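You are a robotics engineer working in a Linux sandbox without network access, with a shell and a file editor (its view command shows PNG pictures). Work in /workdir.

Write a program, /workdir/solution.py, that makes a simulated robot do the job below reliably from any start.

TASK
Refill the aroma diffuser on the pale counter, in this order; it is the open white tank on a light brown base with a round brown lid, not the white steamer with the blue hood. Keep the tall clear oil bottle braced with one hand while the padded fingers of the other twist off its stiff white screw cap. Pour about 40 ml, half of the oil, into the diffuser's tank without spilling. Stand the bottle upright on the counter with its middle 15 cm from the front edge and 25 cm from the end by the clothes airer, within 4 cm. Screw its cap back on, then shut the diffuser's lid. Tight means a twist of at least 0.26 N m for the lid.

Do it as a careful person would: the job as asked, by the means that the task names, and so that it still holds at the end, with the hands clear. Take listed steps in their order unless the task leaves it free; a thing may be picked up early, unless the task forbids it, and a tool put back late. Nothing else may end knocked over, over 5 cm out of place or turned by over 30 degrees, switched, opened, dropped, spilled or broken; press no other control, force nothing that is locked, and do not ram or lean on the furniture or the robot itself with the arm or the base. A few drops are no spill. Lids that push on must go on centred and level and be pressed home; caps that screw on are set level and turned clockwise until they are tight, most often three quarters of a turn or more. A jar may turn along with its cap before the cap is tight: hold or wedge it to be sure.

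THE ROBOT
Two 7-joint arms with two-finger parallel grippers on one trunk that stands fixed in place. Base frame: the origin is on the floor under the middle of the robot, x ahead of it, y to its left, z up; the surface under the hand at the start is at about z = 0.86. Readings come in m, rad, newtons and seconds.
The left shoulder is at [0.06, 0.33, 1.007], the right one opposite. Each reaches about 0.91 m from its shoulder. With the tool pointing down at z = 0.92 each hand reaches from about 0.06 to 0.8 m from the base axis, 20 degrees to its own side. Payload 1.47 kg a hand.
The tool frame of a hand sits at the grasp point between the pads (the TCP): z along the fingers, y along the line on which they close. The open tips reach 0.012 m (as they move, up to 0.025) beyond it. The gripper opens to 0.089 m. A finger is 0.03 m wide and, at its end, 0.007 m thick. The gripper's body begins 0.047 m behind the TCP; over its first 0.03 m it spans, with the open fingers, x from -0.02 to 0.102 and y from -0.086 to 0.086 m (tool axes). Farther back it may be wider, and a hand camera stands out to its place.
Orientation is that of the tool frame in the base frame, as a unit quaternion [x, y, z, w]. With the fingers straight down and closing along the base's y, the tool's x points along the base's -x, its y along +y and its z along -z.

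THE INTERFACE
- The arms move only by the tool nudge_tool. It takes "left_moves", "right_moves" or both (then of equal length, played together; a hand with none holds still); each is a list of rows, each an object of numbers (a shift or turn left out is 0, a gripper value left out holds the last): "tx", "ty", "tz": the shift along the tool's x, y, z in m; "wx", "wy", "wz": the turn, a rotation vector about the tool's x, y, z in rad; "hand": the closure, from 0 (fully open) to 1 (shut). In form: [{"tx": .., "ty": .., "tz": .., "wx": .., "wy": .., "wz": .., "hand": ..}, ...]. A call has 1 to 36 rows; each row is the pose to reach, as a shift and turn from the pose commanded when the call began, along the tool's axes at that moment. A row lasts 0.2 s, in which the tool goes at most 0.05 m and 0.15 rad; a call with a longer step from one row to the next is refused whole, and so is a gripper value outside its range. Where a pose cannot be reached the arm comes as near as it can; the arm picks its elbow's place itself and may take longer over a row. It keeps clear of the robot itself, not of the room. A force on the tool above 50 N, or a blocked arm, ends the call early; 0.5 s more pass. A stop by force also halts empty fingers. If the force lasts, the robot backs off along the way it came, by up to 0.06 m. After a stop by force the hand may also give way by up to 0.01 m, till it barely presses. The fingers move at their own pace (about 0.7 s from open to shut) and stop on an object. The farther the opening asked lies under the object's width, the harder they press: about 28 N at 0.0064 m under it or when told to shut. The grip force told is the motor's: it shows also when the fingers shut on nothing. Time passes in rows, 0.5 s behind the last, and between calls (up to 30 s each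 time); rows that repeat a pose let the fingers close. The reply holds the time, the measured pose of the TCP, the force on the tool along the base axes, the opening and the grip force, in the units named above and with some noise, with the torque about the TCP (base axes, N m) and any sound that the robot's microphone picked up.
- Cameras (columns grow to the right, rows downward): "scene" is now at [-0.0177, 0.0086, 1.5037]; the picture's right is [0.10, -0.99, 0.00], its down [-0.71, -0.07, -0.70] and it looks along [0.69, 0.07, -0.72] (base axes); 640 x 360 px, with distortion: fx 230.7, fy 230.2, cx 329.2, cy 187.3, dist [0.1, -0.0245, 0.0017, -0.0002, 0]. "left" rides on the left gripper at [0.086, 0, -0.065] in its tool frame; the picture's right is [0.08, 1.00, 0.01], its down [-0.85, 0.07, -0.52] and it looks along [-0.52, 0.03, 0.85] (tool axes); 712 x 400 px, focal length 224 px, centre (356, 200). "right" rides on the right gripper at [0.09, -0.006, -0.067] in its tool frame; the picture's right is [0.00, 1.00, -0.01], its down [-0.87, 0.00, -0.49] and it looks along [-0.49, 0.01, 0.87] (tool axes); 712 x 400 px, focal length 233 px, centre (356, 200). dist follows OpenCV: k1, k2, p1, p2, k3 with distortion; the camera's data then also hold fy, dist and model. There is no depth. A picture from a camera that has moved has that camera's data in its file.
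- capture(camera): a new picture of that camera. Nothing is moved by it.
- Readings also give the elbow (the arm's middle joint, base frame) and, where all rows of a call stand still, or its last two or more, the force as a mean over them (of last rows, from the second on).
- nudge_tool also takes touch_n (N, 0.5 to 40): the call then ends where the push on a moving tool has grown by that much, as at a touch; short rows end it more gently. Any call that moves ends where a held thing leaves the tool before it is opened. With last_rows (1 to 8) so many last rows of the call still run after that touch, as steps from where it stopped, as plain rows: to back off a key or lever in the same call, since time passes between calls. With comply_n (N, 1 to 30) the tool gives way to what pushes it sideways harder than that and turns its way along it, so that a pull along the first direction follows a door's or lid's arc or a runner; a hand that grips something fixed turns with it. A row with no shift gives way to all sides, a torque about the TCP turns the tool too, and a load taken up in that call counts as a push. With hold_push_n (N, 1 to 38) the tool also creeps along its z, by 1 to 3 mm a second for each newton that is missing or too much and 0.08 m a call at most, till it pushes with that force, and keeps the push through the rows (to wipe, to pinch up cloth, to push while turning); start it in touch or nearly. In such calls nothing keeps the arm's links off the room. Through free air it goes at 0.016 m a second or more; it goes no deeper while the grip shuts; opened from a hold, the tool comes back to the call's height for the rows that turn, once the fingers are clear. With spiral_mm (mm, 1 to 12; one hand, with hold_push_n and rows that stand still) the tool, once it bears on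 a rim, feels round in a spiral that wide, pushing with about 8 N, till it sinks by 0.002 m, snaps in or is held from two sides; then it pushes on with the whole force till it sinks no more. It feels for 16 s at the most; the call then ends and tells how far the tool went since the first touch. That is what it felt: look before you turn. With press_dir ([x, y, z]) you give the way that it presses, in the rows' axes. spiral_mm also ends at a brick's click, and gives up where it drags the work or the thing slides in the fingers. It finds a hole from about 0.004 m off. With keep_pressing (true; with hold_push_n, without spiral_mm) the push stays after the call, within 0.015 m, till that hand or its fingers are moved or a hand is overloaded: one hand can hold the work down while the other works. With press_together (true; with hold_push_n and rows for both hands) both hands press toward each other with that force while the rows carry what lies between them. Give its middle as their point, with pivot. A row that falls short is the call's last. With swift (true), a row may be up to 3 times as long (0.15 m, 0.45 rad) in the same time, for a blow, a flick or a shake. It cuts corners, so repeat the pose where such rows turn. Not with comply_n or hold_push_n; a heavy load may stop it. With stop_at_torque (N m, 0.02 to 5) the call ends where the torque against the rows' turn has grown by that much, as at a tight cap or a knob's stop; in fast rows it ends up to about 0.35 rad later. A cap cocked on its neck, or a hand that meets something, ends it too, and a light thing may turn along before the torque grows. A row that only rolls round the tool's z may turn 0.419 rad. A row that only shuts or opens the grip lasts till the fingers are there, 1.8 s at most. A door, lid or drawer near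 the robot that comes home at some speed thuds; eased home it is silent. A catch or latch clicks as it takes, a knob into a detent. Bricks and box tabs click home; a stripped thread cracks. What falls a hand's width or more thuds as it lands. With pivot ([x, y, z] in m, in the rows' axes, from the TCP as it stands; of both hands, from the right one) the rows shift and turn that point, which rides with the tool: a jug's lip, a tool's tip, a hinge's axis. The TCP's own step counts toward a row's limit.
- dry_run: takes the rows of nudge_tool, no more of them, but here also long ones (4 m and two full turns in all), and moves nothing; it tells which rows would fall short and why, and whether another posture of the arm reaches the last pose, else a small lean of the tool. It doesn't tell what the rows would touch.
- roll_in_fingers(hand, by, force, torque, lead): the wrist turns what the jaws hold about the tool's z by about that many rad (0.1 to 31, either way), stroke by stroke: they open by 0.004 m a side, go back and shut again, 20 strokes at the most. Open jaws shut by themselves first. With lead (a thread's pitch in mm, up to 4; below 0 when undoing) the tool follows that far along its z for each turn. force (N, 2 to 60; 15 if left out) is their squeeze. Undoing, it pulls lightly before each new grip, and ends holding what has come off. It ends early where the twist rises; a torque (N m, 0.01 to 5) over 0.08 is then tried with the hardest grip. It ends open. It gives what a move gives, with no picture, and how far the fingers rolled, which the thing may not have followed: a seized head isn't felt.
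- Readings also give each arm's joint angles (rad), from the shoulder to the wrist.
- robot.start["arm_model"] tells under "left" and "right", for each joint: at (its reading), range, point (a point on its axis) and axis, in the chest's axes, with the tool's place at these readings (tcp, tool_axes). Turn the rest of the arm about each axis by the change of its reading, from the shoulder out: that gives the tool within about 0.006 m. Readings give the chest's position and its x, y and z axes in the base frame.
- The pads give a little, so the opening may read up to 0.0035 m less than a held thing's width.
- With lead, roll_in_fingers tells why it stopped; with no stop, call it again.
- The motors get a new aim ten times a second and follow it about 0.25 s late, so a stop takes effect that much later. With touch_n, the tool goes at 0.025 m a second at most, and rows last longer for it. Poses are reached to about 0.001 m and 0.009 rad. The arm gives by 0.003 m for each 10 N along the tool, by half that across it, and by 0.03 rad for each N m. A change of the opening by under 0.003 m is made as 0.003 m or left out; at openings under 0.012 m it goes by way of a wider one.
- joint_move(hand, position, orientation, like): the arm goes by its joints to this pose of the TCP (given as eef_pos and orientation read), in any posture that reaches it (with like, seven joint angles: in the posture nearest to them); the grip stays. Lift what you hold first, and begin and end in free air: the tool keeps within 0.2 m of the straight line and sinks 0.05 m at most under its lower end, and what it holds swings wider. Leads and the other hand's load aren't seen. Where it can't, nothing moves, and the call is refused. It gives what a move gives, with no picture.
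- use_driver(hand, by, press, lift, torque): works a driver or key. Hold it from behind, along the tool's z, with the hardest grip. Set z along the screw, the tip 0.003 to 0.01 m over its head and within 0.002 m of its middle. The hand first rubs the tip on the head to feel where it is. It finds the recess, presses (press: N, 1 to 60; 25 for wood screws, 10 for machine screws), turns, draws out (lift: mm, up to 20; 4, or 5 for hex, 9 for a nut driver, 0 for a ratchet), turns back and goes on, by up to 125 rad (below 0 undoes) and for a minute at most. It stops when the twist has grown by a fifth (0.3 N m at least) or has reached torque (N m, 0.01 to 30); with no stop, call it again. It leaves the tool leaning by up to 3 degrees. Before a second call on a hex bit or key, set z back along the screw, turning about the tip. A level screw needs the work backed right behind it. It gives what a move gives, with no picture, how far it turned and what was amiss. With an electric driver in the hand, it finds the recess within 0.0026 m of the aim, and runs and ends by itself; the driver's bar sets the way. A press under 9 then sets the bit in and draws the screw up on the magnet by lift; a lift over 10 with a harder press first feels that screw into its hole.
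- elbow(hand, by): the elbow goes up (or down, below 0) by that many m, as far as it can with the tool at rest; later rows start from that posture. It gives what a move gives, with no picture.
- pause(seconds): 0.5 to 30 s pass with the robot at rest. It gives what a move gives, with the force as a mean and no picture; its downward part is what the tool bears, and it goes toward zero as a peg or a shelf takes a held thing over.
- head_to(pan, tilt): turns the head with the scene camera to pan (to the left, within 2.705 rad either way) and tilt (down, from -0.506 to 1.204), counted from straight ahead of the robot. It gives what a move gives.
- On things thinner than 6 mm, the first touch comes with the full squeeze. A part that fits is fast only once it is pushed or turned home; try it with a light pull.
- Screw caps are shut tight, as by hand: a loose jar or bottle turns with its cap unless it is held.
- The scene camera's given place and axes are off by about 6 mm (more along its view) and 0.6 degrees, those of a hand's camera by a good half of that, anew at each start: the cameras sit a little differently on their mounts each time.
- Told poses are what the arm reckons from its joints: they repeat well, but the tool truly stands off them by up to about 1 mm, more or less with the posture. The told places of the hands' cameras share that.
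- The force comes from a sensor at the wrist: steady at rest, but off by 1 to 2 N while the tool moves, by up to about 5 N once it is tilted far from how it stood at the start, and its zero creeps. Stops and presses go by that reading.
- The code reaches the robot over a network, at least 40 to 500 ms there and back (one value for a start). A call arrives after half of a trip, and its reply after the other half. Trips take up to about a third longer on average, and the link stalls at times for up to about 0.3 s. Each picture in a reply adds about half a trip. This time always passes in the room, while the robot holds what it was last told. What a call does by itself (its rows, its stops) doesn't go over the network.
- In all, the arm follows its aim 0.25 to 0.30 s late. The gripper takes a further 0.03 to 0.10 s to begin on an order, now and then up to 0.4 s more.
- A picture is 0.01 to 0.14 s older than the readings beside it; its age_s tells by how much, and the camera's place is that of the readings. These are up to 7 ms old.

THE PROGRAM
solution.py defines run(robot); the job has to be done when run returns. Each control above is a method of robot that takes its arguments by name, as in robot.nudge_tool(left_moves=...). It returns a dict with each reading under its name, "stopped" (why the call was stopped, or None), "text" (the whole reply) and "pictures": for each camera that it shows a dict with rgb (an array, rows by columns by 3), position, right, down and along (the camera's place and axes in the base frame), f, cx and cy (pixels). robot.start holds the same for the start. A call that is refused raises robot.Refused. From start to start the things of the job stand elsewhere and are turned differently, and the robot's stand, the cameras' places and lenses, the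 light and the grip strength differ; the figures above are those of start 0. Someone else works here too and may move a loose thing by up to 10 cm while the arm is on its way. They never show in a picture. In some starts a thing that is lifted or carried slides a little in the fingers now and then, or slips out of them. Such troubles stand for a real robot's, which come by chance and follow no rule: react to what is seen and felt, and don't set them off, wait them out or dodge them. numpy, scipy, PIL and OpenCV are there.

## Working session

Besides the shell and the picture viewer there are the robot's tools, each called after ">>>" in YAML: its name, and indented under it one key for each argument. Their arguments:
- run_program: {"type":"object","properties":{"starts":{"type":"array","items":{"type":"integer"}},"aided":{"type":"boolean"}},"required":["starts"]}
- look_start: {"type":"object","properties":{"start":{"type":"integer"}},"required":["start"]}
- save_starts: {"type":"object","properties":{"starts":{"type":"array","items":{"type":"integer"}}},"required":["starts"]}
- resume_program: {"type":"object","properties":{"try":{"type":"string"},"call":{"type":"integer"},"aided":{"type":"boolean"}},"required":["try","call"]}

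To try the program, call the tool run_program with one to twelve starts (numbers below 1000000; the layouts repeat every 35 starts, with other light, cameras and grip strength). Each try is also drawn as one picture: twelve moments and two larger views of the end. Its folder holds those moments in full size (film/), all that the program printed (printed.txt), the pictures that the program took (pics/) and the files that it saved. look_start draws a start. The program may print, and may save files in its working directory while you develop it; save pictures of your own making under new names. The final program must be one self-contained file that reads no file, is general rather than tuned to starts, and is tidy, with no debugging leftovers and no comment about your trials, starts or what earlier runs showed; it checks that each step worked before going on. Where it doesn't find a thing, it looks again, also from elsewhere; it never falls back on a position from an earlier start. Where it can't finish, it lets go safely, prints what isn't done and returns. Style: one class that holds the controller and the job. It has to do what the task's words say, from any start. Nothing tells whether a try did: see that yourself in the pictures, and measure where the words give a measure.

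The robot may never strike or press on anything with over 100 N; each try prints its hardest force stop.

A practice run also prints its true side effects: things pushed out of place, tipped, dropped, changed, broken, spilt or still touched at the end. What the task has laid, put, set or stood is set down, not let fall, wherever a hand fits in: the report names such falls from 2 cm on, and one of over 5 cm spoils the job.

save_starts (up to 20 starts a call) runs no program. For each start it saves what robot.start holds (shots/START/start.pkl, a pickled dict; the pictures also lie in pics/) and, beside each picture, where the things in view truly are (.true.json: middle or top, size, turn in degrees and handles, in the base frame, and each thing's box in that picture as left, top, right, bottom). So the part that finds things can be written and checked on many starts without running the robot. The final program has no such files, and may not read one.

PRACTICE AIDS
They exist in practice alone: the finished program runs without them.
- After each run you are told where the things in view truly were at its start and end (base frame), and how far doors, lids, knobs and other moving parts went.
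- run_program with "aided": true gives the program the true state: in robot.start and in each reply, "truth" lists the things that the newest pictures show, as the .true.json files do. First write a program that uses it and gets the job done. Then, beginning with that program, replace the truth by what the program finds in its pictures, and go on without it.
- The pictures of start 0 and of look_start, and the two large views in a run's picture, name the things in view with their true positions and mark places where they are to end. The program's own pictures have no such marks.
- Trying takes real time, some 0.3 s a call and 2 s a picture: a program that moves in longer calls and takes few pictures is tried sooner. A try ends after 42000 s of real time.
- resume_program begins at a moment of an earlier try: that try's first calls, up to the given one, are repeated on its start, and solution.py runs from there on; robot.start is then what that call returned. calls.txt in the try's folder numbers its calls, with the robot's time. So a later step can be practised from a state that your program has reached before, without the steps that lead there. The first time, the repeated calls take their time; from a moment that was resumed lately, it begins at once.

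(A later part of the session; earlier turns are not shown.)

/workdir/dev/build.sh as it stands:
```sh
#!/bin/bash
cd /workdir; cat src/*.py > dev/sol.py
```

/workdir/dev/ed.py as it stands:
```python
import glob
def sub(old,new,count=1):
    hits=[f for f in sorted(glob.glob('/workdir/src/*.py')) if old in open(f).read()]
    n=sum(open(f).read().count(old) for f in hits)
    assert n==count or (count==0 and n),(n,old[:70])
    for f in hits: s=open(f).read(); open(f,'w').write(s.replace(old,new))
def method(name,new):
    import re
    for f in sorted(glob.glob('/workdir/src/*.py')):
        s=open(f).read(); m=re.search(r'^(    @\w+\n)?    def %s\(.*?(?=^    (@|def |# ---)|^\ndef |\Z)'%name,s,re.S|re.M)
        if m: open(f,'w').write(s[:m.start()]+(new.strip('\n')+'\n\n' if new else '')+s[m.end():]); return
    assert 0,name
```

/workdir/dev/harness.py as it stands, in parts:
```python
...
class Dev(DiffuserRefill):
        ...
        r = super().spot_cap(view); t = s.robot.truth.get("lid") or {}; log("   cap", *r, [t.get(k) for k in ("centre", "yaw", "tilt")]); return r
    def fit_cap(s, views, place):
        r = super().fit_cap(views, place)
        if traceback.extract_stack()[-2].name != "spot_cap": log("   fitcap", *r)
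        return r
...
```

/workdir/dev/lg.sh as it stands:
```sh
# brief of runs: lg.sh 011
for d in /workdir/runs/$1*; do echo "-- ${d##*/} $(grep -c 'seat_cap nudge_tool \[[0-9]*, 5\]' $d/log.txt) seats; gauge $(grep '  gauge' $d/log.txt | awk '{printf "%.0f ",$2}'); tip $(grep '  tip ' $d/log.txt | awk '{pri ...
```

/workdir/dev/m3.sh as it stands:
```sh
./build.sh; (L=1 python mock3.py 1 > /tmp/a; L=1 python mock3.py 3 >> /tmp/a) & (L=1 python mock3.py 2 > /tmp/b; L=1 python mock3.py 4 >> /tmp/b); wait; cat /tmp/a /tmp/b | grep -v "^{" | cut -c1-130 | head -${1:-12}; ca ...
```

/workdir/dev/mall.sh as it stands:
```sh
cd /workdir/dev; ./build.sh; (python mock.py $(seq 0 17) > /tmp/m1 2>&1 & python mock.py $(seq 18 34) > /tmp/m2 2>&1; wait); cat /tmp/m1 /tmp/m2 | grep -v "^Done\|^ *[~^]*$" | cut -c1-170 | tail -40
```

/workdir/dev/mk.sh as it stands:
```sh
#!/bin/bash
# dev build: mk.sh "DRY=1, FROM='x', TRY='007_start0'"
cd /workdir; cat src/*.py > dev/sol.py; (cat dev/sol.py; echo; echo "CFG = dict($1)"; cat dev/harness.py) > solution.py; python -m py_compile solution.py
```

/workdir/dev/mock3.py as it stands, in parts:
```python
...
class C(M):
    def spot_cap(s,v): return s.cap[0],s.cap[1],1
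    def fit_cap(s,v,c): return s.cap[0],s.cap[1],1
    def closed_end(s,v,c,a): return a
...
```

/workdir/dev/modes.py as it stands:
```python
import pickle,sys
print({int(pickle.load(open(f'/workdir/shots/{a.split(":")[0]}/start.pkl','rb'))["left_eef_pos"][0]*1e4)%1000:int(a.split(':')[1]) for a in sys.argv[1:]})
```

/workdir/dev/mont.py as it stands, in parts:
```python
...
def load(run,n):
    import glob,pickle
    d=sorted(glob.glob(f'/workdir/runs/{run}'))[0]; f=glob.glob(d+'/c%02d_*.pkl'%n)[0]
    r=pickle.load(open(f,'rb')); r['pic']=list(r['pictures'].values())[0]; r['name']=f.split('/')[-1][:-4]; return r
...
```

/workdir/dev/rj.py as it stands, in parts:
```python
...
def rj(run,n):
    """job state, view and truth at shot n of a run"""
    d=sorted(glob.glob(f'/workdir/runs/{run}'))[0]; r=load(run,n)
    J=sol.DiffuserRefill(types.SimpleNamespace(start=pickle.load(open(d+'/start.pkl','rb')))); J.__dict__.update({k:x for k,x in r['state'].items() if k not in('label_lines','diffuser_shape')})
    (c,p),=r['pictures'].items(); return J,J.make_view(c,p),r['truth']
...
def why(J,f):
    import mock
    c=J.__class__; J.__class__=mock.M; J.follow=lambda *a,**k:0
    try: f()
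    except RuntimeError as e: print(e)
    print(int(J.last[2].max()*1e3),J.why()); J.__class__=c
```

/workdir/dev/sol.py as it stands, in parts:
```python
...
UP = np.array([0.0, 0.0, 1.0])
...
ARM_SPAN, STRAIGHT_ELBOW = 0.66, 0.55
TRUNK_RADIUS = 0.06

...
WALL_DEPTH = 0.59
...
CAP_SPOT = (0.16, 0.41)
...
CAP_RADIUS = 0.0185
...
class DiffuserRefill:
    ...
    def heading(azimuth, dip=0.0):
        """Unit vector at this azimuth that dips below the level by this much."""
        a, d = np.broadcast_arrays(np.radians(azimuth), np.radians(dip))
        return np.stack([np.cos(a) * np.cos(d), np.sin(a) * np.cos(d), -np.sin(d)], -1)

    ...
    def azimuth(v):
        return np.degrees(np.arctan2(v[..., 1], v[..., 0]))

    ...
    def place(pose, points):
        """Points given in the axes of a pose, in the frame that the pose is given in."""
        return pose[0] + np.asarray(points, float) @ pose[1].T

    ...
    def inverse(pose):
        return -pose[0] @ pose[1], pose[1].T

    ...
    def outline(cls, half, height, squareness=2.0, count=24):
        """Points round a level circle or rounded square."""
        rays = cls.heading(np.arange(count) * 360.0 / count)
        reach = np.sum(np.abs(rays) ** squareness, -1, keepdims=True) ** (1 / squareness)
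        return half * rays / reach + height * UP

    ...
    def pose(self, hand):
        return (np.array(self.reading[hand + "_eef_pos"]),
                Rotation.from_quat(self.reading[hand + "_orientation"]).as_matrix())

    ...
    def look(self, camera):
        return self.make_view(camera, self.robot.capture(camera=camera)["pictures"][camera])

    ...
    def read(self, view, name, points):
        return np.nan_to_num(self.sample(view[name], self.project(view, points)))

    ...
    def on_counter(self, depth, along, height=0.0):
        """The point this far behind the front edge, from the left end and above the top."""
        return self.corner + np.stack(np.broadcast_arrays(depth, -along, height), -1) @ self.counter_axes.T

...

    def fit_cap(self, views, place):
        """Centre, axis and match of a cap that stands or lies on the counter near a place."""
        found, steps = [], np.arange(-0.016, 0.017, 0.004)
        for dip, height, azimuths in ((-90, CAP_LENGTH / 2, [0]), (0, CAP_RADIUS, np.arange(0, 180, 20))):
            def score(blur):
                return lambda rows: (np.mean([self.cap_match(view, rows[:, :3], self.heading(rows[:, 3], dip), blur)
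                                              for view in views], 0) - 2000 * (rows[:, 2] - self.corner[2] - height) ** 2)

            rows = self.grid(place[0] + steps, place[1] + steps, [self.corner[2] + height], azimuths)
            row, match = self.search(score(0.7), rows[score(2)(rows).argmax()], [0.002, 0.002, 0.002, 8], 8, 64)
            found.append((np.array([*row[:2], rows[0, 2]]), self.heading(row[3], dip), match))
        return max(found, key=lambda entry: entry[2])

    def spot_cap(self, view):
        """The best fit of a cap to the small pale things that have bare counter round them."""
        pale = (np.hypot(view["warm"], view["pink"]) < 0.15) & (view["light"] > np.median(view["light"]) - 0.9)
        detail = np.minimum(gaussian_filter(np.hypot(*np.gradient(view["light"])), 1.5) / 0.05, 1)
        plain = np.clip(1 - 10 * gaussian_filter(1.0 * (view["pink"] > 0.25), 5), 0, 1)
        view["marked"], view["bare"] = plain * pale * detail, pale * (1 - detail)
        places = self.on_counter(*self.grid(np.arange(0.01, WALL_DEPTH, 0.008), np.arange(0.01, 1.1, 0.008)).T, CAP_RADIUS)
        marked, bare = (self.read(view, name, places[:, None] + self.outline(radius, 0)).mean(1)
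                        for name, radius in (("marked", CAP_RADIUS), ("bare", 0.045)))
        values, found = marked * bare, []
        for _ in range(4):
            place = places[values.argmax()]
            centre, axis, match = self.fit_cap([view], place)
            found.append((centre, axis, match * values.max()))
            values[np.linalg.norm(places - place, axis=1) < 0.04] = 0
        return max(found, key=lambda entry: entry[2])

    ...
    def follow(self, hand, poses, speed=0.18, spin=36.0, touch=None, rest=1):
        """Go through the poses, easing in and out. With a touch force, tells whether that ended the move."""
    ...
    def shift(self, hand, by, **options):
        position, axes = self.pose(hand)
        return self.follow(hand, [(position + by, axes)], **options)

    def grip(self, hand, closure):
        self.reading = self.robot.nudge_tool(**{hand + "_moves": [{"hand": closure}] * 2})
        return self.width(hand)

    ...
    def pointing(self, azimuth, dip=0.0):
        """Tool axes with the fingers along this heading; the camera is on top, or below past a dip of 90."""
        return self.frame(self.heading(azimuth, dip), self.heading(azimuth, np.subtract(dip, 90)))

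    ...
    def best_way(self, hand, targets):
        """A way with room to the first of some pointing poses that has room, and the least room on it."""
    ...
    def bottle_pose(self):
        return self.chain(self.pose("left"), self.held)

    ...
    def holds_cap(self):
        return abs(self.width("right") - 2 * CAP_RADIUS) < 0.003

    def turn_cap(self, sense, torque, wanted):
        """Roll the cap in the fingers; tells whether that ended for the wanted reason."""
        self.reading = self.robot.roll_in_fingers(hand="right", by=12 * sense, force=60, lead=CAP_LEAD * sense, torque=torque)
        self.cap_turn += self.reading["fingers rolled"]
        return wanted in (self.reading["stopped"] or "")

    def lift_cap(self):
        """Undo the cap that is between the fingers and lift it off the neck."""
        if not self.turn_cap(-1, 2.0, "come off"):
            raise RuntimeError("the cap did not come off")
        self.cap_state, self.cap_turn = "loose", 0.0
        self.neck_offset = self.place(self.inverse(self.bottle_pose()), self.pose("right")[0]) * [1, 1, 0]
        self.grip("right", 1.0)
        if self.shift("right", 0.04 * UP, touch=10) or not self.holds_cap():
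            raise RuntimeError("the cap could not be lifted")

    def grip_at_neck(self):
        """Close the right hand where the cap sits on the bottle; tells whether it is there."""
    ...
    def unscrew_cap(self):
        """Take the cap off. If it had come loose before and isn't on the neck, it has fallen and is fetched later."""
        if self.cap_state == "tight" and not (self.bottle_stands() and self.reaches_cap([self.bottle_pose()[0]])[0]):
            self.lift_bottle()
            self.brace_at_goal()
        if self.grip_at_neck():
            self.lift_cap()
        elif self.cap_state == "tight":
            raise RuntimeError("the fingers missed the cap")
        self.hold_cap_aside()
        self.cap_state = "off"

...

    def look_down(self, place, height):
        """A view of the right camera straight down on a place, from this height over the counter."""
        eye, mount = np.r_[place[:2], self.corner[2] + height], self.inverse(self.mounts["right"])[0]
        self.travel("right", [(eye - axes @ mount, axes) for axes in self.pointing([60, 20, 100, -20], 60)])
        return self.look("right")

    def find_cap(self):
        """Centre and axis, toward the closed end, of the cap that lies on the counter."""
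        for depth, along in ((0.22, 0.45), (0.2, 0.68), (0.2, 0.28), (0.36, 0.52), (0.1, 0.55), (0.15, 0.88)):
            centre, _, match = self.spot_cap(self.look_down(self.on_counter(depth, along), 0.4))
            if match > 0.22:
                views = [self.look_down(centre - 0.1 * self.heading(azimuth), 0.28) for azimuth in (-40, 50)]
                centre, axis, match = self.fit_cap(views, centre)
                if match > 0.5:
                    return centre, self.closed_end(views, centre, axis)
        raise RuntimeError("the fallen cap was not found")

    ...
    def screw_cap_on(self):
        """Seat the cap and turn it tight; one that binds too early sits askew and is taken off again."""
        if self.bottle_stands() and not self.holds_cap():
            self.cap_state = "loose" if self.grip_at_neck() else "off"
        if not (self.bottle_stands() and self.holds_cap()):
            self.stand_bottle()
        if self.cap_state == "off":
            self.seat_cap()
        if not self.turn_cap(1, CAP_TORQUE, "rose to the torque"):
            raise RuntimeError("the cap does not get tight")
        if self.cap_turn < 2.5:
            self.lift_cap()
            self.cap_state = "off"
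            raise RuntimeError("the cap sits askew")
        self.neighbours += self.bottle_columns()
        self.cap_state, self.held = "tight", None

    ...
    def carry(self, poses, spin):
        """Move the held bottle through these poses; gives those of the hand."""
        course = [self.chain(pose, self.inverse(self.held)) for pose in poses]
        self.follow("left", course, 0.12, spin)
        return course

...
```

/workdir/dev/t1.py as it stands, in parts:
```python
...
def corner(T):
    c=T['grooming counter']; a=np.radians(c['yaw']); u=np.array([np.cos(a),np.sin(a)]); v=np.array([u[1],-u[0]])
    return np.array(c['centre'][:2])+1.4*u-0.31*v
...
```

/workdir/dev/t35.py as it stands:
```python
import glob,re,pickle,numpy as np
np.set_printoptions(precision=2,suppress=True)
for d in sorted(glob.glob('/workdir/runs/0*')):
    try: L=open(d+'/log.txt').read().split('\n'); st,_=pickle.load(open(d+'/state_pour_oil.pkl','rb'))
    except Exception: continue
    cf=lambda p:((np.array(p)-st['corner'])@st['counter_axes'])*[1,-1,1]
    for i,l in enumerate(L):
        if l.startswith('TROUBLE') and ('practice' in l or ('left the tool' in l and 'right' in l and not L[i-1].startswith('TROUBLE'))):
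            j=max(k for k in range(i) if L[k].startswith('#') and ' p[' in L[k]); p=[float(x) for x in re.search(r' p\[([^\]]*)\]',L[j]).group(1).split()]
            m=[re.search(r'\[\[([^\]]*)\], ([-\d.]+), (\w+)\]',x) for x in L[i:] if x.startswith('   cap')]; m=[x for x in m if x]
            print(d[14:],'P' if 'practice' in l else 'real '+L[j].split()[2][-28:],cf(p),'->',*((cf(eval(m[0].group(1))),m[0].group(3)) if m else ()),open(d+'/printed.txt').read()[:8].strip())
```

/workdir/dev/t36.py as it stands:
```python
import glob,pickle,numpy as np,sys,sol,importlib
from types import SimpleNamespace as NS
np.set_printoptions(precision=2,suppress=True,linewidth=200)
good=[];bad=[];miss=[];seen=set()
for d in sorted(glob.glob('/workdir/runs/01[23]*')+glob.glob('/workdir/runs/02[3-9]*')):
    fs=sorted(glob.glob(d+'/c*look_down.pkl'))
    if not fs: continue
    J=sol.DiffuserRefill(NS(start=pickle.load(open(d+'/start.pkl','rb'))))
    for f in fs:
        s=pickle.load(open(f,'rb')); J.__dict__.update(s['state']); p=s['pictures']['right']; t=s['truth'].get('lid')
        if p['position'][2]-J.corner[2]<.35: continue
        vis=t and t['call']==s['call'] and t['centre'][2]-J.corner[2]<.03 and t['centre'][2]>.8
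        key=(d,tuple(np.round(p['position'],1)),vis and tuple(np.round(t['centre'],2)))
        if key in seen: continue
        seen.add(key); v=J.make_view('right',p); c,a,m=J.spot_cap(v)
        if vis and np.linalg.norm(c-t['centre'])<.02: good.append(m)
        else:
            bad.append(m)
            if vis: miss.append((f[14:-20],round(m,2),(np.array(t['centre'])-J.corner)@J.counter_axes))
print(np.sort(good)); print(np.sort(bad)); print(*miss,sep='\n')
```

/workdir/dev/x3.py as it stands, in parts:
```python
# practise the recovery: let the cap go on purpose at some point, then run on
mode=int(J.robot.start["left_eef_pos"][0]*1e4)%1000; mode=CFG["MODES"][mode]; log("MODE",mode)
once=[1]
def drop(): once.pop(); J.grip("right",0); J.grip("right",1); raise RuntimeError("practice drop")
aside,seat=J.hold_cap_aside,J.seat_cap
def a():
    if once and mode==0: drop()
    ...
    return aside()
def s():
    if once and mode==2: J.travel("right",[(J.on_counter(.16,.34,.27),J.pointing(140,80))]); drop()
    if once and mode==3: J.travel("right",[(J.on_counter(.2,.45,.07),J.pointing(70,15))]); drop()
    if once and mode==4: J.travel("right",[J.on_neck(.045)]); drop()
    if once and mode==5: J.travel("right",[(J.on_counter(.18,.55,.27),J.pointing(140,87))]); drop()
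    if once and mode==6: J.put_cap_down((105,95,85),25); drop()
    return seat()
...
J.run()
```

View /workdir/view/a.png

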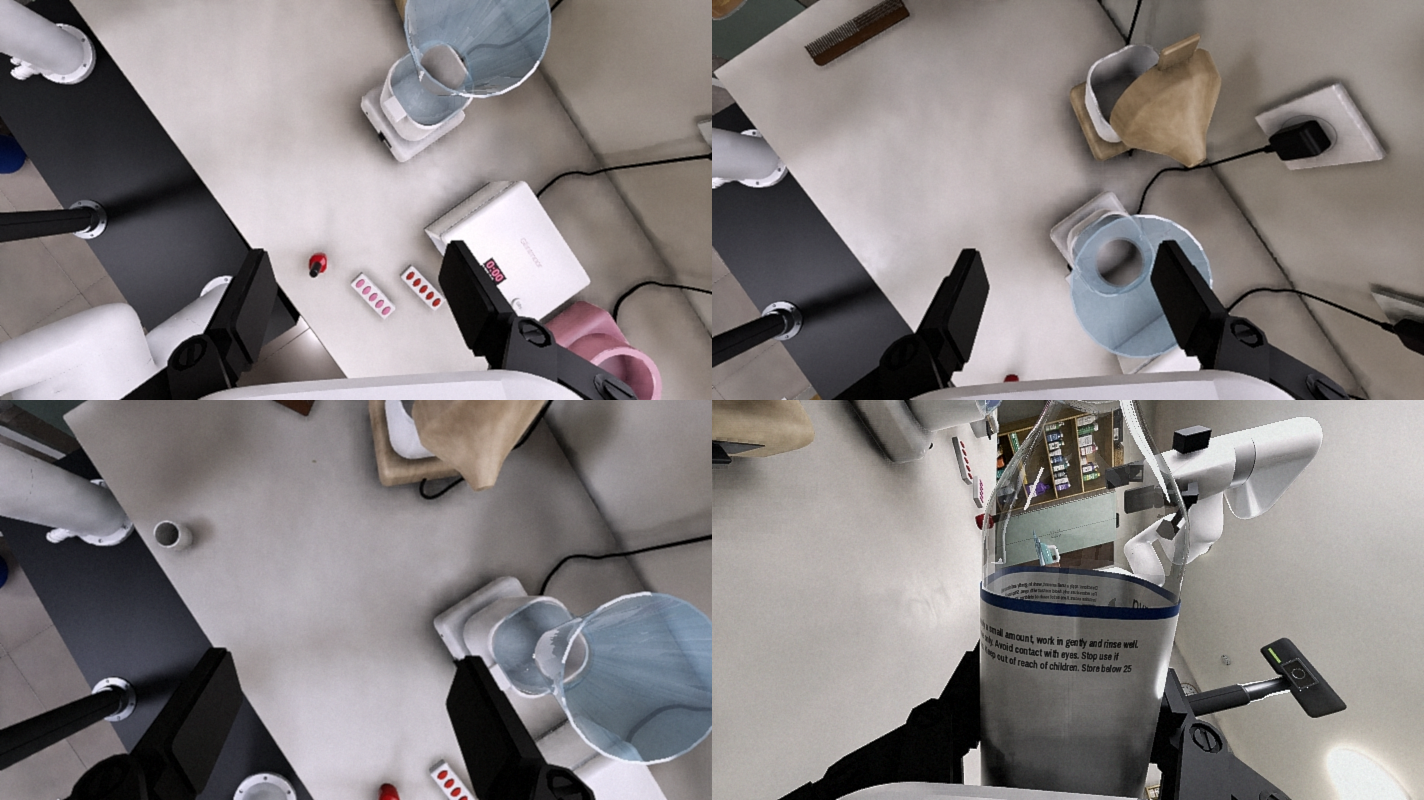

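```bash
cd /workdir/dev; python - <<'E'
from ed import *
method('lift_cap','''
    def undo_cap(self):
        """Turn the cap that is between the fingers off its thread."""
        if not self.turn_cap(-1, 2.0, "come off"):
            raise RuntimeError("the cap did not come off")
        self.cap_state, self.cap_turn = "loose", 0.0
        self.neck_offset = self.place(self.inverse(self.bottle_pose()), self.pose("right")[0]) * [1, 1, 0]
        self.grip("right", 1.0)

    def lift_cap(self):
        if self.shift("right", 0.04 * UP, touch=10):
            self.cap_state = "tight"
            raise RuntimeError("the cap still hangs on its thread")
        if not self.holds_cap():
            raise RuntimeError("the cap has slipped from the fingers")
''')
sub('''        if self.grip_at_neck():
            self.lift_cap()
''','''        if self.grip_at_neck():
            if self.cap_state == "tight":
                self.undo_cap()
            self.lift_cap()
''')
sub('''        if self.cap_turn < 2.5:
''','''        if self.cap_turn < 2.5:
            self.undo_cap()
''')
method('look_down','''
    def look_down(self, place, height):
        """A view of the right camera straight down on a place from this height, if the hand has room there."""
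        eye, mount = np.r_[place[:2], self.corner[2] + height], self.inverse(self.mounts["right"])[0]
        way, room = self.best_way("right", [(eye - axes @ mount, axes) for axes in self.pointing([60, 20, 100, -20], 60)])
        if room > -0.005:
            self.follow("right", way)
        return self.look("right")
''')
sub('''                views = [self.look_down(centre - 0.1 * self.heading(azimuth), 0.28) for azimuth in (-40, 50)]
''','''                clear = self.azimuth(self.on_counter(*CAP_SPOT) - centre)
                views = [self.look_down(centre + 0.1 * self.heading(clear + side), 0.28) for side in (-45, 45)]
''')
E
sed -i 's/  if once and mode==5/  if once and mode==7: J.travel("right",[(J.on_counter(.19,.47,.27),J.pointing(170,88))]); drop()\n    if once and mode==5/' x3.py; bash m3.sh 6;  ./mk.sh "DRY=1,STOP='shut_lid',EXP='x3.py',MODES=$(python modes.py 4:2 19:0 2:7 8:7)"
```

```text
13 [ 0.27 -0.57  0.02] [ 0.77  0.64 -0.  ] pick_cap_up 0 6 306 0.7 ['JM']
{'n': 32, 'err': 1}
{'n': 32}
{'n': 32}
{'n': 32}
```

>>> run_program:
  starts: [4,19,2,8]
  aided: true

```text
start 4: the program ran to its end; ended at 370 s after 201 calls; force stops 0; side effects: none; picture: runs/026_start4/film.png
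truly, at the start (base frame, m): diffuser oil bottle middle [0.461, -0.026, 0.968], turned 128.0 degrees; aroma diffuser middle [0.61, 0.123, 0.919], turned 161.0 degrees; grooming counter middle [0.569, -0.971, 0.844], turned 94.0 degrees; aroma diffuser hood middle [0.583, 0.044, 1.032], turned to 95.0 degrees (shut 0.0, open 95.0); lid middle [0.461, -0.026, 1.063], turned 128.0 degrees; face steamer hood middle [0.571, -0.188, 1.032], turned to -0.0 degrees (shut 0.0, open 95.0); face steamer switch middle [0.503, -0.201, 0.888], slid to 0.0 (shut 0.0, open 0.014); face steamer middle [0.571, -0.188, 0.919], turned -86.0 degrees; white hand cream pump bottle pump middle [0.645, 0.311, 1.029], slid to -0.0 (shut 0.0, open 0.014); comb middle [0.443, 0.315, 0.864], turned 127.0 degrees; nail polish bottle middle [0.317, -0.339, 0.898], turned -144.0 degrees; aroma diffuser cord middle [0.694, 0.053, 0.907]
truly, at the end (base frame, m): diffuser oil bottle middle [0.328, 0.157, 0.968], turned 98.0 degrees; aroma diffuser middle [0.61, 0.123, 0.919], turned 161.0 degrees; grooming counter middle [0.569, -0.971, 0.844], turned 94.0 degrees; aroma diffuser hood middle [0.583, 0.044, 1.032], turned to 95.0 degrees (shut 0.0, open 95.0); face steamer hood middle [0.571, -0.188, 1.032], turned to -0.0 degrees (shut 0.0, open 95.0); comb middle [0.443, 0.315, 0.864], turned 127.0 degrees; face steamer switch middle [0.503, -0.201, 0.888], slid to 0.0 (shut 0.0, open 0.014); nail polish bottle middle [0.317, -0.339, 0.898], turned -144.0 degrees; white hand cream pump bottle pump middle [0.645, 0.311, 1.029], slid to -0.0 (shut 0.0, open 0.014); nail tip holder middle [0.413, -0.379, 0.871], turned -80.0 degrees; face steamer middle [0.571, -0.188, 0.919], turned -86.0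 degrees; lid middle [0.369, -0.008, 0.881], turned -30.0 degrees; hand cream pump bottle middle [0.649, 0.306, 0.933], turned -147.0 degrees; nail tip holder middle [0.349, -0.436, 0.871], turned -78.0 degrees; aroma diffuser switch middle [0.625, 0.191, 0.888], slid to 0.0 (shut 0.0, open 0.014); nail lamp middle [0.572, -0.469, 0.906], turned -86.0 degrees
truly, parts that move: aroma diffuser hood turns from 0 (shut) to 95 (open) degrees: 95 at the start, 95 to 95 on the way, 95 at the end; face steamer hood turns from 0 (shut) to 95 (open) degrees: -0 at the start, -0 to -0 on the way, -0 at the end; face steamer switch slides from 0 (shut) to 14 (open) mm: 0 at the start, 0 to 0 on the way, 0 at the end; white hand cream pump bottle pump slides from 0 (shut) to 14 (open) mm: -0 at the start, -0 to -0 on the way, -0 at the end; nail lamp timer button slides from 0 (shut) to 3 (open) mm: -0 at the start, -0 to -0 on the way, -0 at the end; aroma diffuser switch slides from 0 (shut) to 14 (open) mm: 0 at the start, 0 to 0 on the way, 0 at the end; wax warmer dial turns from 0 (shut) to 120 (open) degrees: 0 at the start, 0 to 0 on the way, 0 at the end
Not done: screw the cap on, shut the lid, check the bottle's place. Reason: the right hand has no room to move
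calls 201 t 369.9

start 19: the program ran to its end; ended at 203 s after 71 calls; force stops 0; side effects: scent oil is still touched; picture: runs/026_start19/film.png
truly, at the start (base frame, m): diffuser oil bottle middle [0.474, -0.098, 0.974], turned -73.0 degrees; aroma diffuser middle [0.65, -0.109, 0.925], turned -119.0 degrees; grooming counter middle [0.393, -1.095, 0.85], turned 83.0 degrees; aroma diffuser hood middle [0.723, -0.15, 1.038], turned to 95.0 degrees (shut 0.0, open 95.0); lid middle [0.474, -0.098, 1.069], turned -73.0 degrees; face steamer hood middle [0.546, -0.328, 1.038], turned to -0.0 degrees (shut 0.0, open 95.0); comb middle [0.508, 0.192, 0.87], turned 150.0 degrees; white hand cream pump bottle pump middle [0.732, 0.154, 1.035], slid to -0.0 (shut 0.0, open 0.014); face steamer switch middle [0.477, -0.328, 0.894], slid to 0.0 (shut 0.0, open 0.014); nail polish bottle middle [0.267, -0.429, 0.904], turned -69.0 degrees; aroma diffuser switch middle [0.586, -0.082, 0.894], slid to 0.0 (shut 0.0, open 0.014); face steamer middle [0.546, -0.328, 0.925], turned -97.0 degrees
truly, at the end (base frame, m): diffuser oil bottle middle [0.375, 0.071, 0.975], turned -81.0 degrees; aroma diffuser middle [0.65, -0.109, 0.925], turned -119.0 degrees; grooming counter middle [0.393, -1.095, 0.85], turned 83.0 degrees; aroma diffuser hood middle [0.723, -0.15, 1.038], turned to 95.0 degrees (shut 0.0, open 95.0); lid middle [0.375, 0.071, 1.07], turned 62.0 degrees; comb middle [0.508, 0.192, 0.87], turned 150.0 degrees; aroma diffuser switch middle [0.586, -0.082, 0.894], slid to 0.0 (shut 0.0, open 0.014); hand cream pump bottle middle [0.736, 0.149, 0.939], turned -135.0 degrees; face steamer hood middle [0.546, -0.328, 1.038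], turned to -0.0 degrees (shut 0.0, open 95.0); face steamer middle [0.546, -0.328, 0.925], turned -97.0 degrees
truly, parts that move: aroma diffuser hood turns from 0 (shut) to 95 (open) degrees: 95 at the start, 95 to 95 on the way, 95 at the end; face steamer hood turns from 0 (shut) to 95 (open) degrees: -0 at the start, -0 to -0 on the way, -0 at the end; white hand cream pump bottle pump slides from 0 (shut) to 14 (open) mm: -0 at the start, -0 to -0 on the way, -0 at the end; face steamer switch slides from 0 (shut) to 14 (open) mm: 0 at the start, 0 to 0 on the way, 0 at the end; aroma diffuser switch slides from 0 (shut) to 14 (open) mm: 0 at the start, 0 to 0 on the way, 0 at the end; nail lamp timer button slides from 0 (shut) to 3 (open) mm: -0 at the start, -0 to -0 on the way, -0 at the end
FAILED SystemError('stop')
calls 71 t 202.8

start 2: the program ran to its end; ended at 306 s after 164 calls; force stops 0; side effects: scent oil/cap is still touched; picture: runs/026_start2/film.png
truly, at the start (base frame, m): diffuser oil bottle middle [0.481, 0.069, 0.976], turned -76.0 degrees; aroma diffuser middle [0.681, 0.145, 0.927], turned -63.0 degrees; grooming counter middle [0.677, -0.951, 0.852], turned 97.0 degrees; aroma diffuser hood middle [0.755, 0.183, 1.04], turned to 95.0 degrees (shut 0.0, open 95.0); lid middle [0.481, 0.069, 1.071], turned -76.0 degrees; face steamer hood middle [0.643, -0.17, 1.04], turned to -0.0 degrees (shut 0.0, open 95.0); face steamer switch middle [0.575, -0.186, 0.895], slid to 0.0 (shut 0.0, open 0.014); nail polish bottle middle [0.393, -0.31, 0.905], turned -118.0 degrees; face steamer middle [0.643, -0.17, 0.927], turned -83.0 degrees; aroma diffuser switch middle [0.623, 0.107, 0.895], slid to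 0.0 (shut 0.0, open 0.014)
truly, at the end (base frame, m): diffuser oil bottle middle [0.382, 0.173, 0.976], turned -82.0 degrees; aroma diffuser middle [0.681, 0.145, 0.927], turned -63.0 degrees; grooming counter middle [0.677, -0.951, 0.852], turned 97.0 degrees; aroma diffuser hood middle [0.755, 0.183, 1.04], turned to 95.0 degrees (shut 0.0, open 95.0); face steamer hood middle [0.643, -0.17, 1.04], turned to -0.0 degrees (shut 0.0, open 95.0); comb middle [0.499, 0.275, 0.871], turned -174.0 degrees; nail polish bottle middle [0.393, -0.31, 0.905], turned -118.0 degrees; face steamer switch middle [0.575, -0.186, 0.895], slid to 0.0 (shut 0.0, open 0.014); white hand cream pump bottle pump middle [0.691, 0.329, 1.037], slid to -0.0 (shut 0.0, open 0.014); face steamer middle [0.643, -0.17, 0.927], turned -83.0 degrees; nail tip holder middle [0.507, -0.389, 0.878], turned -96.0 degrees; aroma diffuser switch middle [0.623, 0.107, 0.895], slid to 0.0 (shut 0.0, open 0.014); hand cream pump bottle middle [0.697, 0.328, 0.94], turned -98.0 degrees; nail tip holder middle [0.432, -0.427, 0.878], turned -75.0 degrees; nail lamp timer button middle [0.623, -0.505, 0.959], slid to -0.0 (shut 0.0, open 0.003); nail lamp middle [0.657, -0.45, 0.913], turned -83.0 degrees
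truly, parts that move: aroma diffuser hood turns from 0 (shut) to 95 (open) degrees: 95 at the start, 95 to 95 on the way, 95 at the end; face steamer hood turns from 0 (shut) to 95 (open) degrees: -0 at the start, -0 to -0 on the way, -0 at the end; face steamer switch slides from 0 (shut) to 14 (open) mm: 0 at the start, 0 to 0 on the way, 0 at the end; aroma diffuser switch slides from 0 (shut) to 14 (open) mm: 0 at the start, 0 to 0 on the way, 0 at the end; nail lamp timer button slides from 0 (shut) to 3 (open) mm: -0 at the start, -0 to -0 on the way, -0 at the end; white hand cream pump bottle pump slides from 0 (shut) to 14 (open) mm: -0 at the start, -0 to -0 on the way, -0 at the end; wax warmer dial turns from 0 (shut) to 120 (open) degrees: 0 at the start, 0 to 0 on the way, 0 at the end; nail care unit top drawer slides from 0 (shut) to 418 (open) mm: 0 at the start, 0 to 0 on the way, 0 at the end
Not done: screw the cap on, shut the lid, check the bottle's place. Reason: the fallen cap was not found
calls 164 t 305.6

start 8: the program ran to its end; ended at 389 s after 172 calls; force stops 0; side effects: scent oil/cap is still touched; picture: runs/026_start8/film.png
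truly, at the start (base frame, m): diffuser oil bottle middle [0.489, -0.084, 0.971], turned 41.0 degrees; aroma diffuser middle [0.763, 0.024, 0.922], turned 28.0 degrees; grooming counter middle [0.599, -1.061, 0.847], turned 93.0 degrees; aroma diffuser hood middle [0.726, 0.094, 1.037], turned to 90.3 degrees (shut 0.0, open 95.0); lid middle [0.489, -0.084, 1.067], turned 108.0 degrees; face steamer hood middle [0.614, -0.279, 1.035], turned to -0.0 degrees (shut 0.0, open 95.0); face steamer switch middle [0.545, -0.291, 0.891], slid to 0.0 (shut 0.0, open 0.014)
truly, at the end (base frame, m): diffuser oil bottle middle [0.374, 0.079, 0.971], turned 10.0 degrees; aroma diffuser middle [0.763, 0.024, 0.922], turned 28.0 degrees; grooming counter middle [0.599, -1.061, 0.847], turned 93.0 degrees; aroma diffuser hood middle [0.726, 0.094, 1.037], turned to 90.3 degrees (shut 0.0, open 95.0); face steamer hood middle [0.614, -0.279, 1.035], turned to -0.0 degrees (shut 0.0, open 95.0); comb middle [0.417, 0.202, 0.867], turned -170.0 degrees; nail polish bottle middle [0.36, -0.417, 0.901], turned -127.0 degrees; face steamer switch middle [0.545, -0.291, 0.891], slid to 0.0 (shut 0.0, open 0.014); white hand cream pump bottle pump middle [0.703, 0.228, 1.032], slid to -0.0 (shut 0.0, open 0.014); face steamer middle [0.614, -0.279, 0.922], turned -87.0 degrees; nail tip holder middle [0.387, -0.522, 0.874], turned -79.0 degrees; hand cream pump bottle middle [0.709, 0.229, 0.936], turned -81.0 degrees; nail tip holder middle [0.477, -0.534, 0.874], turned -102.0 degrees; nail lamp middle [0.61, -0.559, 0.909], turned -87.0 degrees
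truly, parts that move: aroma diffuser hood turns from 0 (shut) to 95 (open) degrees: 90.3 at the start, 90.3 to 90.3 on the way, 90.3 at the end; face steamer hood turns from 0 (shut) to 95 (open) degrees: -0 at the start, -0 to -0 on the way, -0 at the end; face steamer switch slides from 0 (shut) to 14 (open) mm: 0 at the start, 0 to 0 on the way, 0 at the end; nail lamp timer button slides from 0 (shut) to 3 (open) mm: -0 at the start, -0 to -0 on the way, -0 at the end; white hand cream pump bottle pump slides from 0 (shut) to 14 (open) mm: -0 at the start, -0 to -0 on the way, -0 at the end; aroma diffuser switch slides from 0 (shut) to 14 (open) mm: 0 at the start, 0 to 0 on the way, 0 at the end; wax warmer dial turns from 0 (shut) to 120 (open) degrees: 0 at the start, 0 to 0 on the way, 0 at the end; nail care unit top drawer slides from 0 (shut) to 418 (open) mm: 0 at the start, 0 to 0 on the way, 0 at the end
Not done: screw the cap on, shut the lid, check the bottle's place. Reason: the fallen cap was not found
calls 172 t 388.7
```

```bash
cd /workdir/dev; bash lg.sh 026 | grep -v "SystemError" | awk '!s[$0]++ || /^--/'; grep -h "leant" ../runs/026*/log.txt | cut -c1-200 | head -5; python t35.py | grep "^026"
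```

```text
-- 026_start19 1 seats; gauge 81 82 79 79 ; tip 104.9 ; rolls -7.0 4.7 ; 0 alarms; calls 71 t 202.8
TROUBLE unscrew_cap practice drop
-- 026_start2 0 seats; gauge 79 79 78 78 ; tip 104.9 ; rolls -7.3 ; 0 alarms; calls 164 t 305.6
TROUBLE screw_cap_on practice drop
TROUBLE stand_bottle the fallen cap was not found
TROUBLE screw_cap_on the fallen cap was not found
-- 026_start4 0 seats; gauge 80 80 80 80 ; tip 104.9 ; rolls -7.2 ; 0 alarms; calls 201 t 369.9
TROUBLE stand_bottle the right hand has no room to move
TROUBLE screw_cap_on the right hand has no room to move
-- 026_start8 0 seats; gauge 79 79 78 78 ; tip 104.9 ; rolls -3.8 ; 0 alarms; calls 172 t 388.7
026_start19 P [0.27 0.41 0.26] -> FAILED S
026_start2 P [0.19 0.47 0.27] -> [-0.18  0.4  -0.11] 180 Not done
026_start4 P [0.16 0.34 0.27] -> [0.03 0.33 0.02] 90 Not done
026_start8 P [0.19 0.47 0.27] -> [-0.2   0.37 -0.11] 180 Not done
```

```bash
cd /workdir/dev; sed -n '/practice drop/,$p' ../runs/026_start4/log.txt | grep "  cap \[\|end \[\|pick_cap_up/travel\|TROUB\|joints\|put_cap_down/travel\|unwind\|shot" | sed 's/screw_cap_on\/stand_bottle\/fetch_cap\///; s/\(\.[0-9][0-9]\)[0-9]\{5,\}/\1/g' | cut -c1-110 | awk '/shot/{s=$2;next}{print s,$0}' | sed -n '2,18p'
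```

```text
36    cap [ 0.615 -0.13   0.879] [ 0.483  0.876 -0.   ] 0.26 [[0.212, 0.066, 0.881], -30.0, 90]
39    cap [0.227 0.064 0.879] [-0.523  0.853 -0.   ] 0.19 [[0.212, 0.066, 0.881], -30.0, 90]
40    cap [0.229 0.071 0.876] [0. 0. 1.] 0.21 [[0.212, 0.066, 0.881], -30.0, 90]
41    cap [0.244 0.055 0.876] [ 0. -0.  1.] 0.36 [[0.212, 0.066, 0.881], -30.0, 90]
44    cap [ 0.65  -0.392  0.879] [ 0.536  0.844 -0.   ] 0.23 [[0.212, 0.066, 0.881], -30.0, 90]
47    cap [ 0.509 -0.532  0.879] [ 0.997  0.082 -0.   ] 0.23 [[0.212, 0.066, 0.881], -30.0, 90]
49 TROUBLE stand_bottle the fallen cap was not found
49 TROUBLE screw_cap_on the fallen cap was not found
51    cap [0.239 0.058 0.876] [0. 0. 1.] 0.25 [[0.212, 0.066, 0.881], -30.0, 90]
54    cap [ 0.528 -0.239  0.879] [-0.088  0.996 -0.   ] 0.20 [[0.212, 0.066, 0.881], -30.0, 90]
55    cap [0.23  0.071 0.876] [0. 0. 1.] 0.19 [[0.212, 0.066, 0.881], -30.0, 90]
56    cap [0.241 0.057 0.876] [0. 0. 1.] 0.35 [[0.212, 0.066, 0.881], -30.0, 90]
59    cap [0.226 0.067 0.879] [-0.695  0.719 -0.   ] 0.17 [[0.212, 0.066, 0.881], -30.0, 90]
60    cap [ 0.499 -0.407  0.879] [ 1.     0.016 -0.   ] 0.24 [[0.212, 0.066, 0.881], -30.0, 90]
62 TROUBLE stand_bottle the fallen cap was not found
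62 TROUBLE screw_cap_on the fallen cap was not found
64    cap [0.238 0.057 0.876] [0. 0. 1.] 0.25 [[0.212, 0.066, 0.881], -30.0, 90]
```

```bash
cd /workdir/dev; sed -n '/shot 64/,$p' ../runs/026_start4/log.txt | grep "  cap \[\|end \[\|pick_cap_up/travel\|TROUB\|put_cap_down/travel\|unwind\|shot\|pick_cap_up/grip.*w[0-5]" | sed 's/screw_cap_on\/stand_bottle\/fetch_cap\///; s/\(\.[0-9][0-9]\)[0-9]\{5,\}/\1/g' | cut -c1-110 | awk '/shot/{s=$2;next}{print s,$0}' | tail -14
```

```text
67    cap [ 0.522 -0.237  0.876] [0. 0. 1.] 0.18 [[0.212, 0.066, 0.881], -30.0, 90]
68    cap [0.23  0.07  0.876] [ 0. -0.  1.] 0.21 [[0.212, 0.066, 0.881], -30.0, 90]
69    cap [0.241 0.057 0.876] [0. 0. 1.] 0.38 [[0.212, 0.066, 0.881], -30.0, 90]
72    cap [ 0.653 -0.393  0.879] [ 0.543  0.84  -0.   ] 0.22 [[0.212, 0.066, 0.881], -30.0, 90]
75    cap [ 0.499 -0.407  0.879] [ 1.     0.031 -0.   ] 0.23 [[0.212, 0.066, 0.881], -30.0, 90]
77 TROUBLE stand_bottle the fallen cap was not found
77 TROUBLE screw_cap_on the fallen cap was not found
79    cap [0.236 0.059 0.876] [ 0. -0.  1.] 0.25 [[0.212, 0.066, 0.881], -30.0, 90]
81    end [ 0.496  0.868 -0.   ]
81 #183 t330.5 pick_cap_up/travel nudge_tool [12] p[0.211 0.067 0.928] w88.8 F[-0.1  0.2  0.2]  
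82 #186 t335.1 pick_cap_up/grip nudge_tool [2] p[0.212 0.066 0.89 ] w37.4 F[-0.7  0.5  3. ]  
82 TROUBLE stand_bottle the right hand has no room to move
82 TROUBLE screw_cap_on the right hand has no room to move
82 #188 t340.5 let_go/put_cap_down/travel nudge_tool [13] p[ 0.351 -0.     0.921] w36.6 F[-0.1  0.   0.1]  
```

```bash
cd /workdir/dev; cat > t37.py <<'E'
from rj import *
J,v,t=rj('026_start4',82); print(J.reading['right_joint angles'],J.pose('right')[1][:,2],J.azimuth(J.pose('right')[1][:,1])+90)
for az,dip in((105,25),(85,25),(170,90),(10,90)):
    why(J,lambda:J.best_way('right',[(J.on_counter(*sol.CAP_SPOT,.06),J.pointing(az,dip))]))
why(J,lambda:J.best_way('right',[(J.on_counter(0.12, 0.6, 0.36),J.pointing(70,40))]))
E
python t37.py
```

```text
[-0.815, -0.511, 1.805, 1.895, 0.452, 1.511, -0.234] [-0.164 -0.298 -0.94 ] 60.26594486057358
-13 ('ball', 106, 1, array([-0.1 , -0.39,  0.34]), array([-0.39, -0.35,  1.44,  2.17,  0.36,  1.16, -0.33]))
-13 ('ball', 106, 2, array([-0.1 , -0.41,  0.34]), array([-0.19, -0.39,  1.22,  2.29,  0.44,  1.02, -0.39]))
0 ('ball', 106, 1, array([-0.08, -0.36,  0.4 ]), array([-0.65, -0.34,  1.66,  1.82,  0.22,  1.57, -0.44]))
12 ('ball', 102, 0, array([-0.09, -0.45,  0.39]), array([-0.76, -0.45,  1.71,  1.86,  0.41,  1.56, -0.17]))
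-12 ('ball', 106, 1, array([-0.1 , -0.41,  0.44]), array([-0.14, -0.41,  1.04,  1.93,  0.32,  1.57, -0.26]))
```

```bash
cd /workdir/dev; ./build.sh; python t36.py | cut -c1-330; python - <<'E'
from ed import *
sub('TRUNK_RADIUS = 0.06','TRUNK_RADIUS = 0.05')
sub('''        marked, bare = (self.read(view, name, places[:, None] + self.outline(radius, 0)).mean(1)
                        for name, radius in (("marked", CAP_RADIUS), ("bare", 0.045)))
        values, found = marked * bare, []
''','''        rims, around = (places[:, None] + self.outline(radius, 0) for radius in (CAP_RADIUS, 0.045))
        bare = np.average(self.read(view, "bare", around), 1, (around - self.corner) @ self.counter_axes[:, 0] > 0.02)
        values, found = self.read(view, "marked", rims).mean(1) * bare, []
''')
E
./build.sh; python t36.py | cut -c1-330
```

```text
[0.19 0.22 0.25 0.29 0.31 0.39 0.42 0.43 0.45 0.47 0.47 0.48 0.48 0.48 0.5  0.53 0.53 0.54 0.54 0.56 0.58 0.58 0.59 0.61 0.61 0.61 0.66 0.66 0.68 0.68 0.68 0.73]
[0.11 0.13 0.14 0.14 0.15 0.15 0.15 0.15 0.15 0.15 0.16 0.16 0.16 0.16 0.16 0.16 0.17 0.17 0.17 0.18 0.18 0.19 0.19 0.2  0.2  0.21 0.21 0.21 0.21 0.22 0.23 0.23 0.23 0.23 0.23 0.24 0.24 0.25 0.25
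 0.26 0.26 0.29 0.29 0.29 0.33 0.37 0.42 0.58]
('024_start4/c107', np.float64(0.19), array([ 0.34, -0.28,  0.02]))
('024_start4/c123', np.float64(0.15), array([ 0.34, -0.28,  0.02]))
('024_start4/c124', np.float64(0.16), array([ 0.34, -0.28,  0.02]))
('024_start4/c125', np.float64(0.23), array([ 0.34, -0.28,  0.02]))
('026_start4/c36', np.float64(0.26), array([ 0.03, -0.33,  0.02]))
('026_start4/c41', np.float64(0.37), array([ 0.03, -0.33,  0.02]))
('026_start4/c44', np.float64(0.23), array([ 0.03, -0.33,  0.02]))
('026_start4/c47', np.float64(0.24), array([ 0.03, -0.33,  0.02]))
[0.22 0.29 0.3  0.3  0.31 0.39 0.39 0.42 0.43 0.45 0.47 0.47 0.48 0.48 0.48 0.5  0.53 0.53 0.54 0.54 0.56 0.58 0.58 0.59 0.61 0.61 0.61 0.66 0.66 0.68 0.68 0.68 0.73]
[0.14 0.15 0.15 0.15 0.15 0.15 0.15 0.16 0.16 0.16 0.16 0.16 0.16 0.16 0.17 0.17 0.18 0.18 0.19 0.19 0.2  0.2  0.2  0.21 0.21 0.21 0.22 0.22 0.23 0.23 0.23 0.24 0.24 0.24 0.25 0.25 0.25 0.25 0.26
 0.29 0.29 0.29 0.35 0.37 0.38 0.53 0.58]
('024_start4/c104', np.float64(0.25), array([ 0.34, -0.28,  0.02]))
('024_start4/c107', np.float64(0.25), array([ 0.34, -0.28,  0.02]))
('024_start4/c123', np.float64(0.15), array([ 0.34, -0.28,  0.02]))
('024_start4/c124', np.float64(0.16), array([ 0.34, -0.28,  0.02]))
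('024_start4/c125', np.float64(0.23), array([ 0.34, -0.28,  0.02]))
('026_start4/c41', np.float64(0.38), array([ 0.03, -0.33,  0.02]))
('026_start4/c47', np.float64(0.24), array([ 0.03, -0.33,  0.02]))
```

```bash
cd /workdir/dev; python - <<'E'
from ed import *
sub('np.arange(0.01, WALL_DEPTH, 0.008), np.arange(0.01, 1.1, 0.008)','np.arange(0.025, WALL_DEPTH, 0.008), np.arange(0.025, 1.1, 0.008)')
E
./build.sh; python t36.py | cut -c1-330; python - <<'E'
import pickle,glob,cv2,numpy as np
ims=[]
for r,n in ((4,41),(4,42)):
    f=glob.glob(f'/workdir/runs/026_start{r}/c{n}_*.pkl')[0]; (p,)=pickle.load(open(f,'rb'))['pictures'].values(); ims.append(cv2.resize(np.array(p['rgb'])[:,:,::-1],(534,300)))
cv2.imwrite('/workdir/view/a.png',np.hstack(ims))
E
```

```text
[0.22 0.25 0.3  0.3  0.32 0.36 0.37 0.4  0.43 0.43 0.44 0.46 0.47 0.48 0.5  0.5  0.51 0.52 0.53 0.55 0.57 0.57 0.57 0.6  0.6  0.61 0.62 0.63 0.66 0.68 0.68 0.69 0.7 ]
[0.12 0.14 0.15 0.15 0.15 0.15 0.15 0.15 0.15 0.15 0.15 0.15 0.16 0.16 0.16 0.17 0.17 0.18 0.18 0.19 0.2  0.2  0.2  0.2  0.2  0.21 0.21 0.21 0.22 0.23 0.23 0.23 0.23 0.23 0.24 0.24 0.25 0.25 0.25
 0.26 0.28 0.29 0.29 0.37 0.38 0.56 0.58]
('024_start4/c107', np.float64(0.23), array([ 0.34, -0.28,  0.02]))
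('024_start4/c123', np.float64(0.15), array([ 0.34, -0.28,  0.02]))
('024_start4/c124', np.float64(0.15), array([ 0.34, -0.28,  0.02]))
('024_start4/c125', np.float64(0.23), array([ 0.34, -0.28,  0.02]))
('024_start4/c36', np.float64(0.25), array([ 0.33, -0.3 ,  0.02]))
('026_start4/c41', np.float64(0.38), array([ 0.03, -0.33,  0.02]))
('026_start4/c47', np.float64(0.23), array([ 0.03, -0.33,  0.02]))
```

View /workdir/view/a.png

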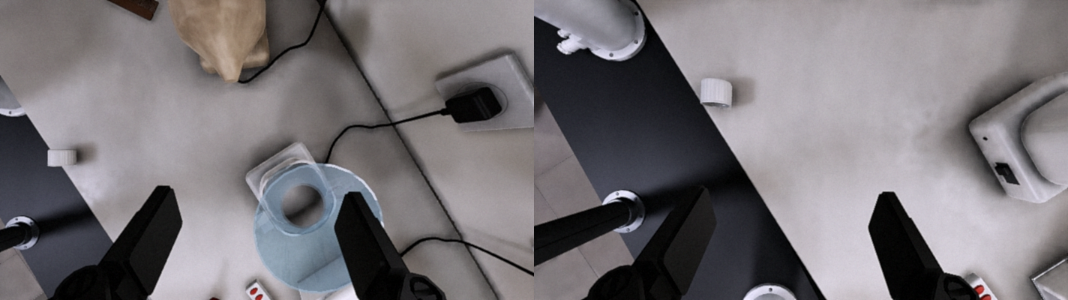

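```bash
cd /workdir/dev; python - <<'E'
from ed import *
sub('def fit_cap(self, views, place):','def fit_cap(self, views, place, reach=0.016):')
sub('np.arange(-0.016, 0.017, 0.004)','np.arange(-reach, reach + 0.001, 0.004)')
sub('centre, axis, match = self.fit_cap(views, centre)','centre, axis, match = self.fit_cap(views, centre, 0.04)')
sub('if match > 0.22:\n                clear','if match > 0.2:\n                clear')
E
sed -i 's/def fit_cap(s, views, place):/def fit_cap(s, *a):/; s/super().fit_cap(views, place)/super().fit_cap(*a)/' harness.py; sed -i 's/def fit_cap(s,v,c)/def fit_cap(s,*a)/' mock3.py
bash mall.sh >/dev/null; diff <(cat /tmp/m1o /tmp/m2o) <(cat /tmp/m1 /tmp/m2) | grep "^>" | cut -c1-150; ./mk.sh "X=1"
```

```text
> 7 220 [59, 18, 59, 15, 4, 52, 4] [('reset',[0.0,-0.0],-38),('pour',15,[10,-50,100,0,12,0,0,0]),('right',9,-90,70,'')]
> 9 198 [59, 18, 59, 19, 4, 52, -32] [('pour',20,[-16,-71,42,0,12,0,0,0]),('right',27,90,50,'')]
```

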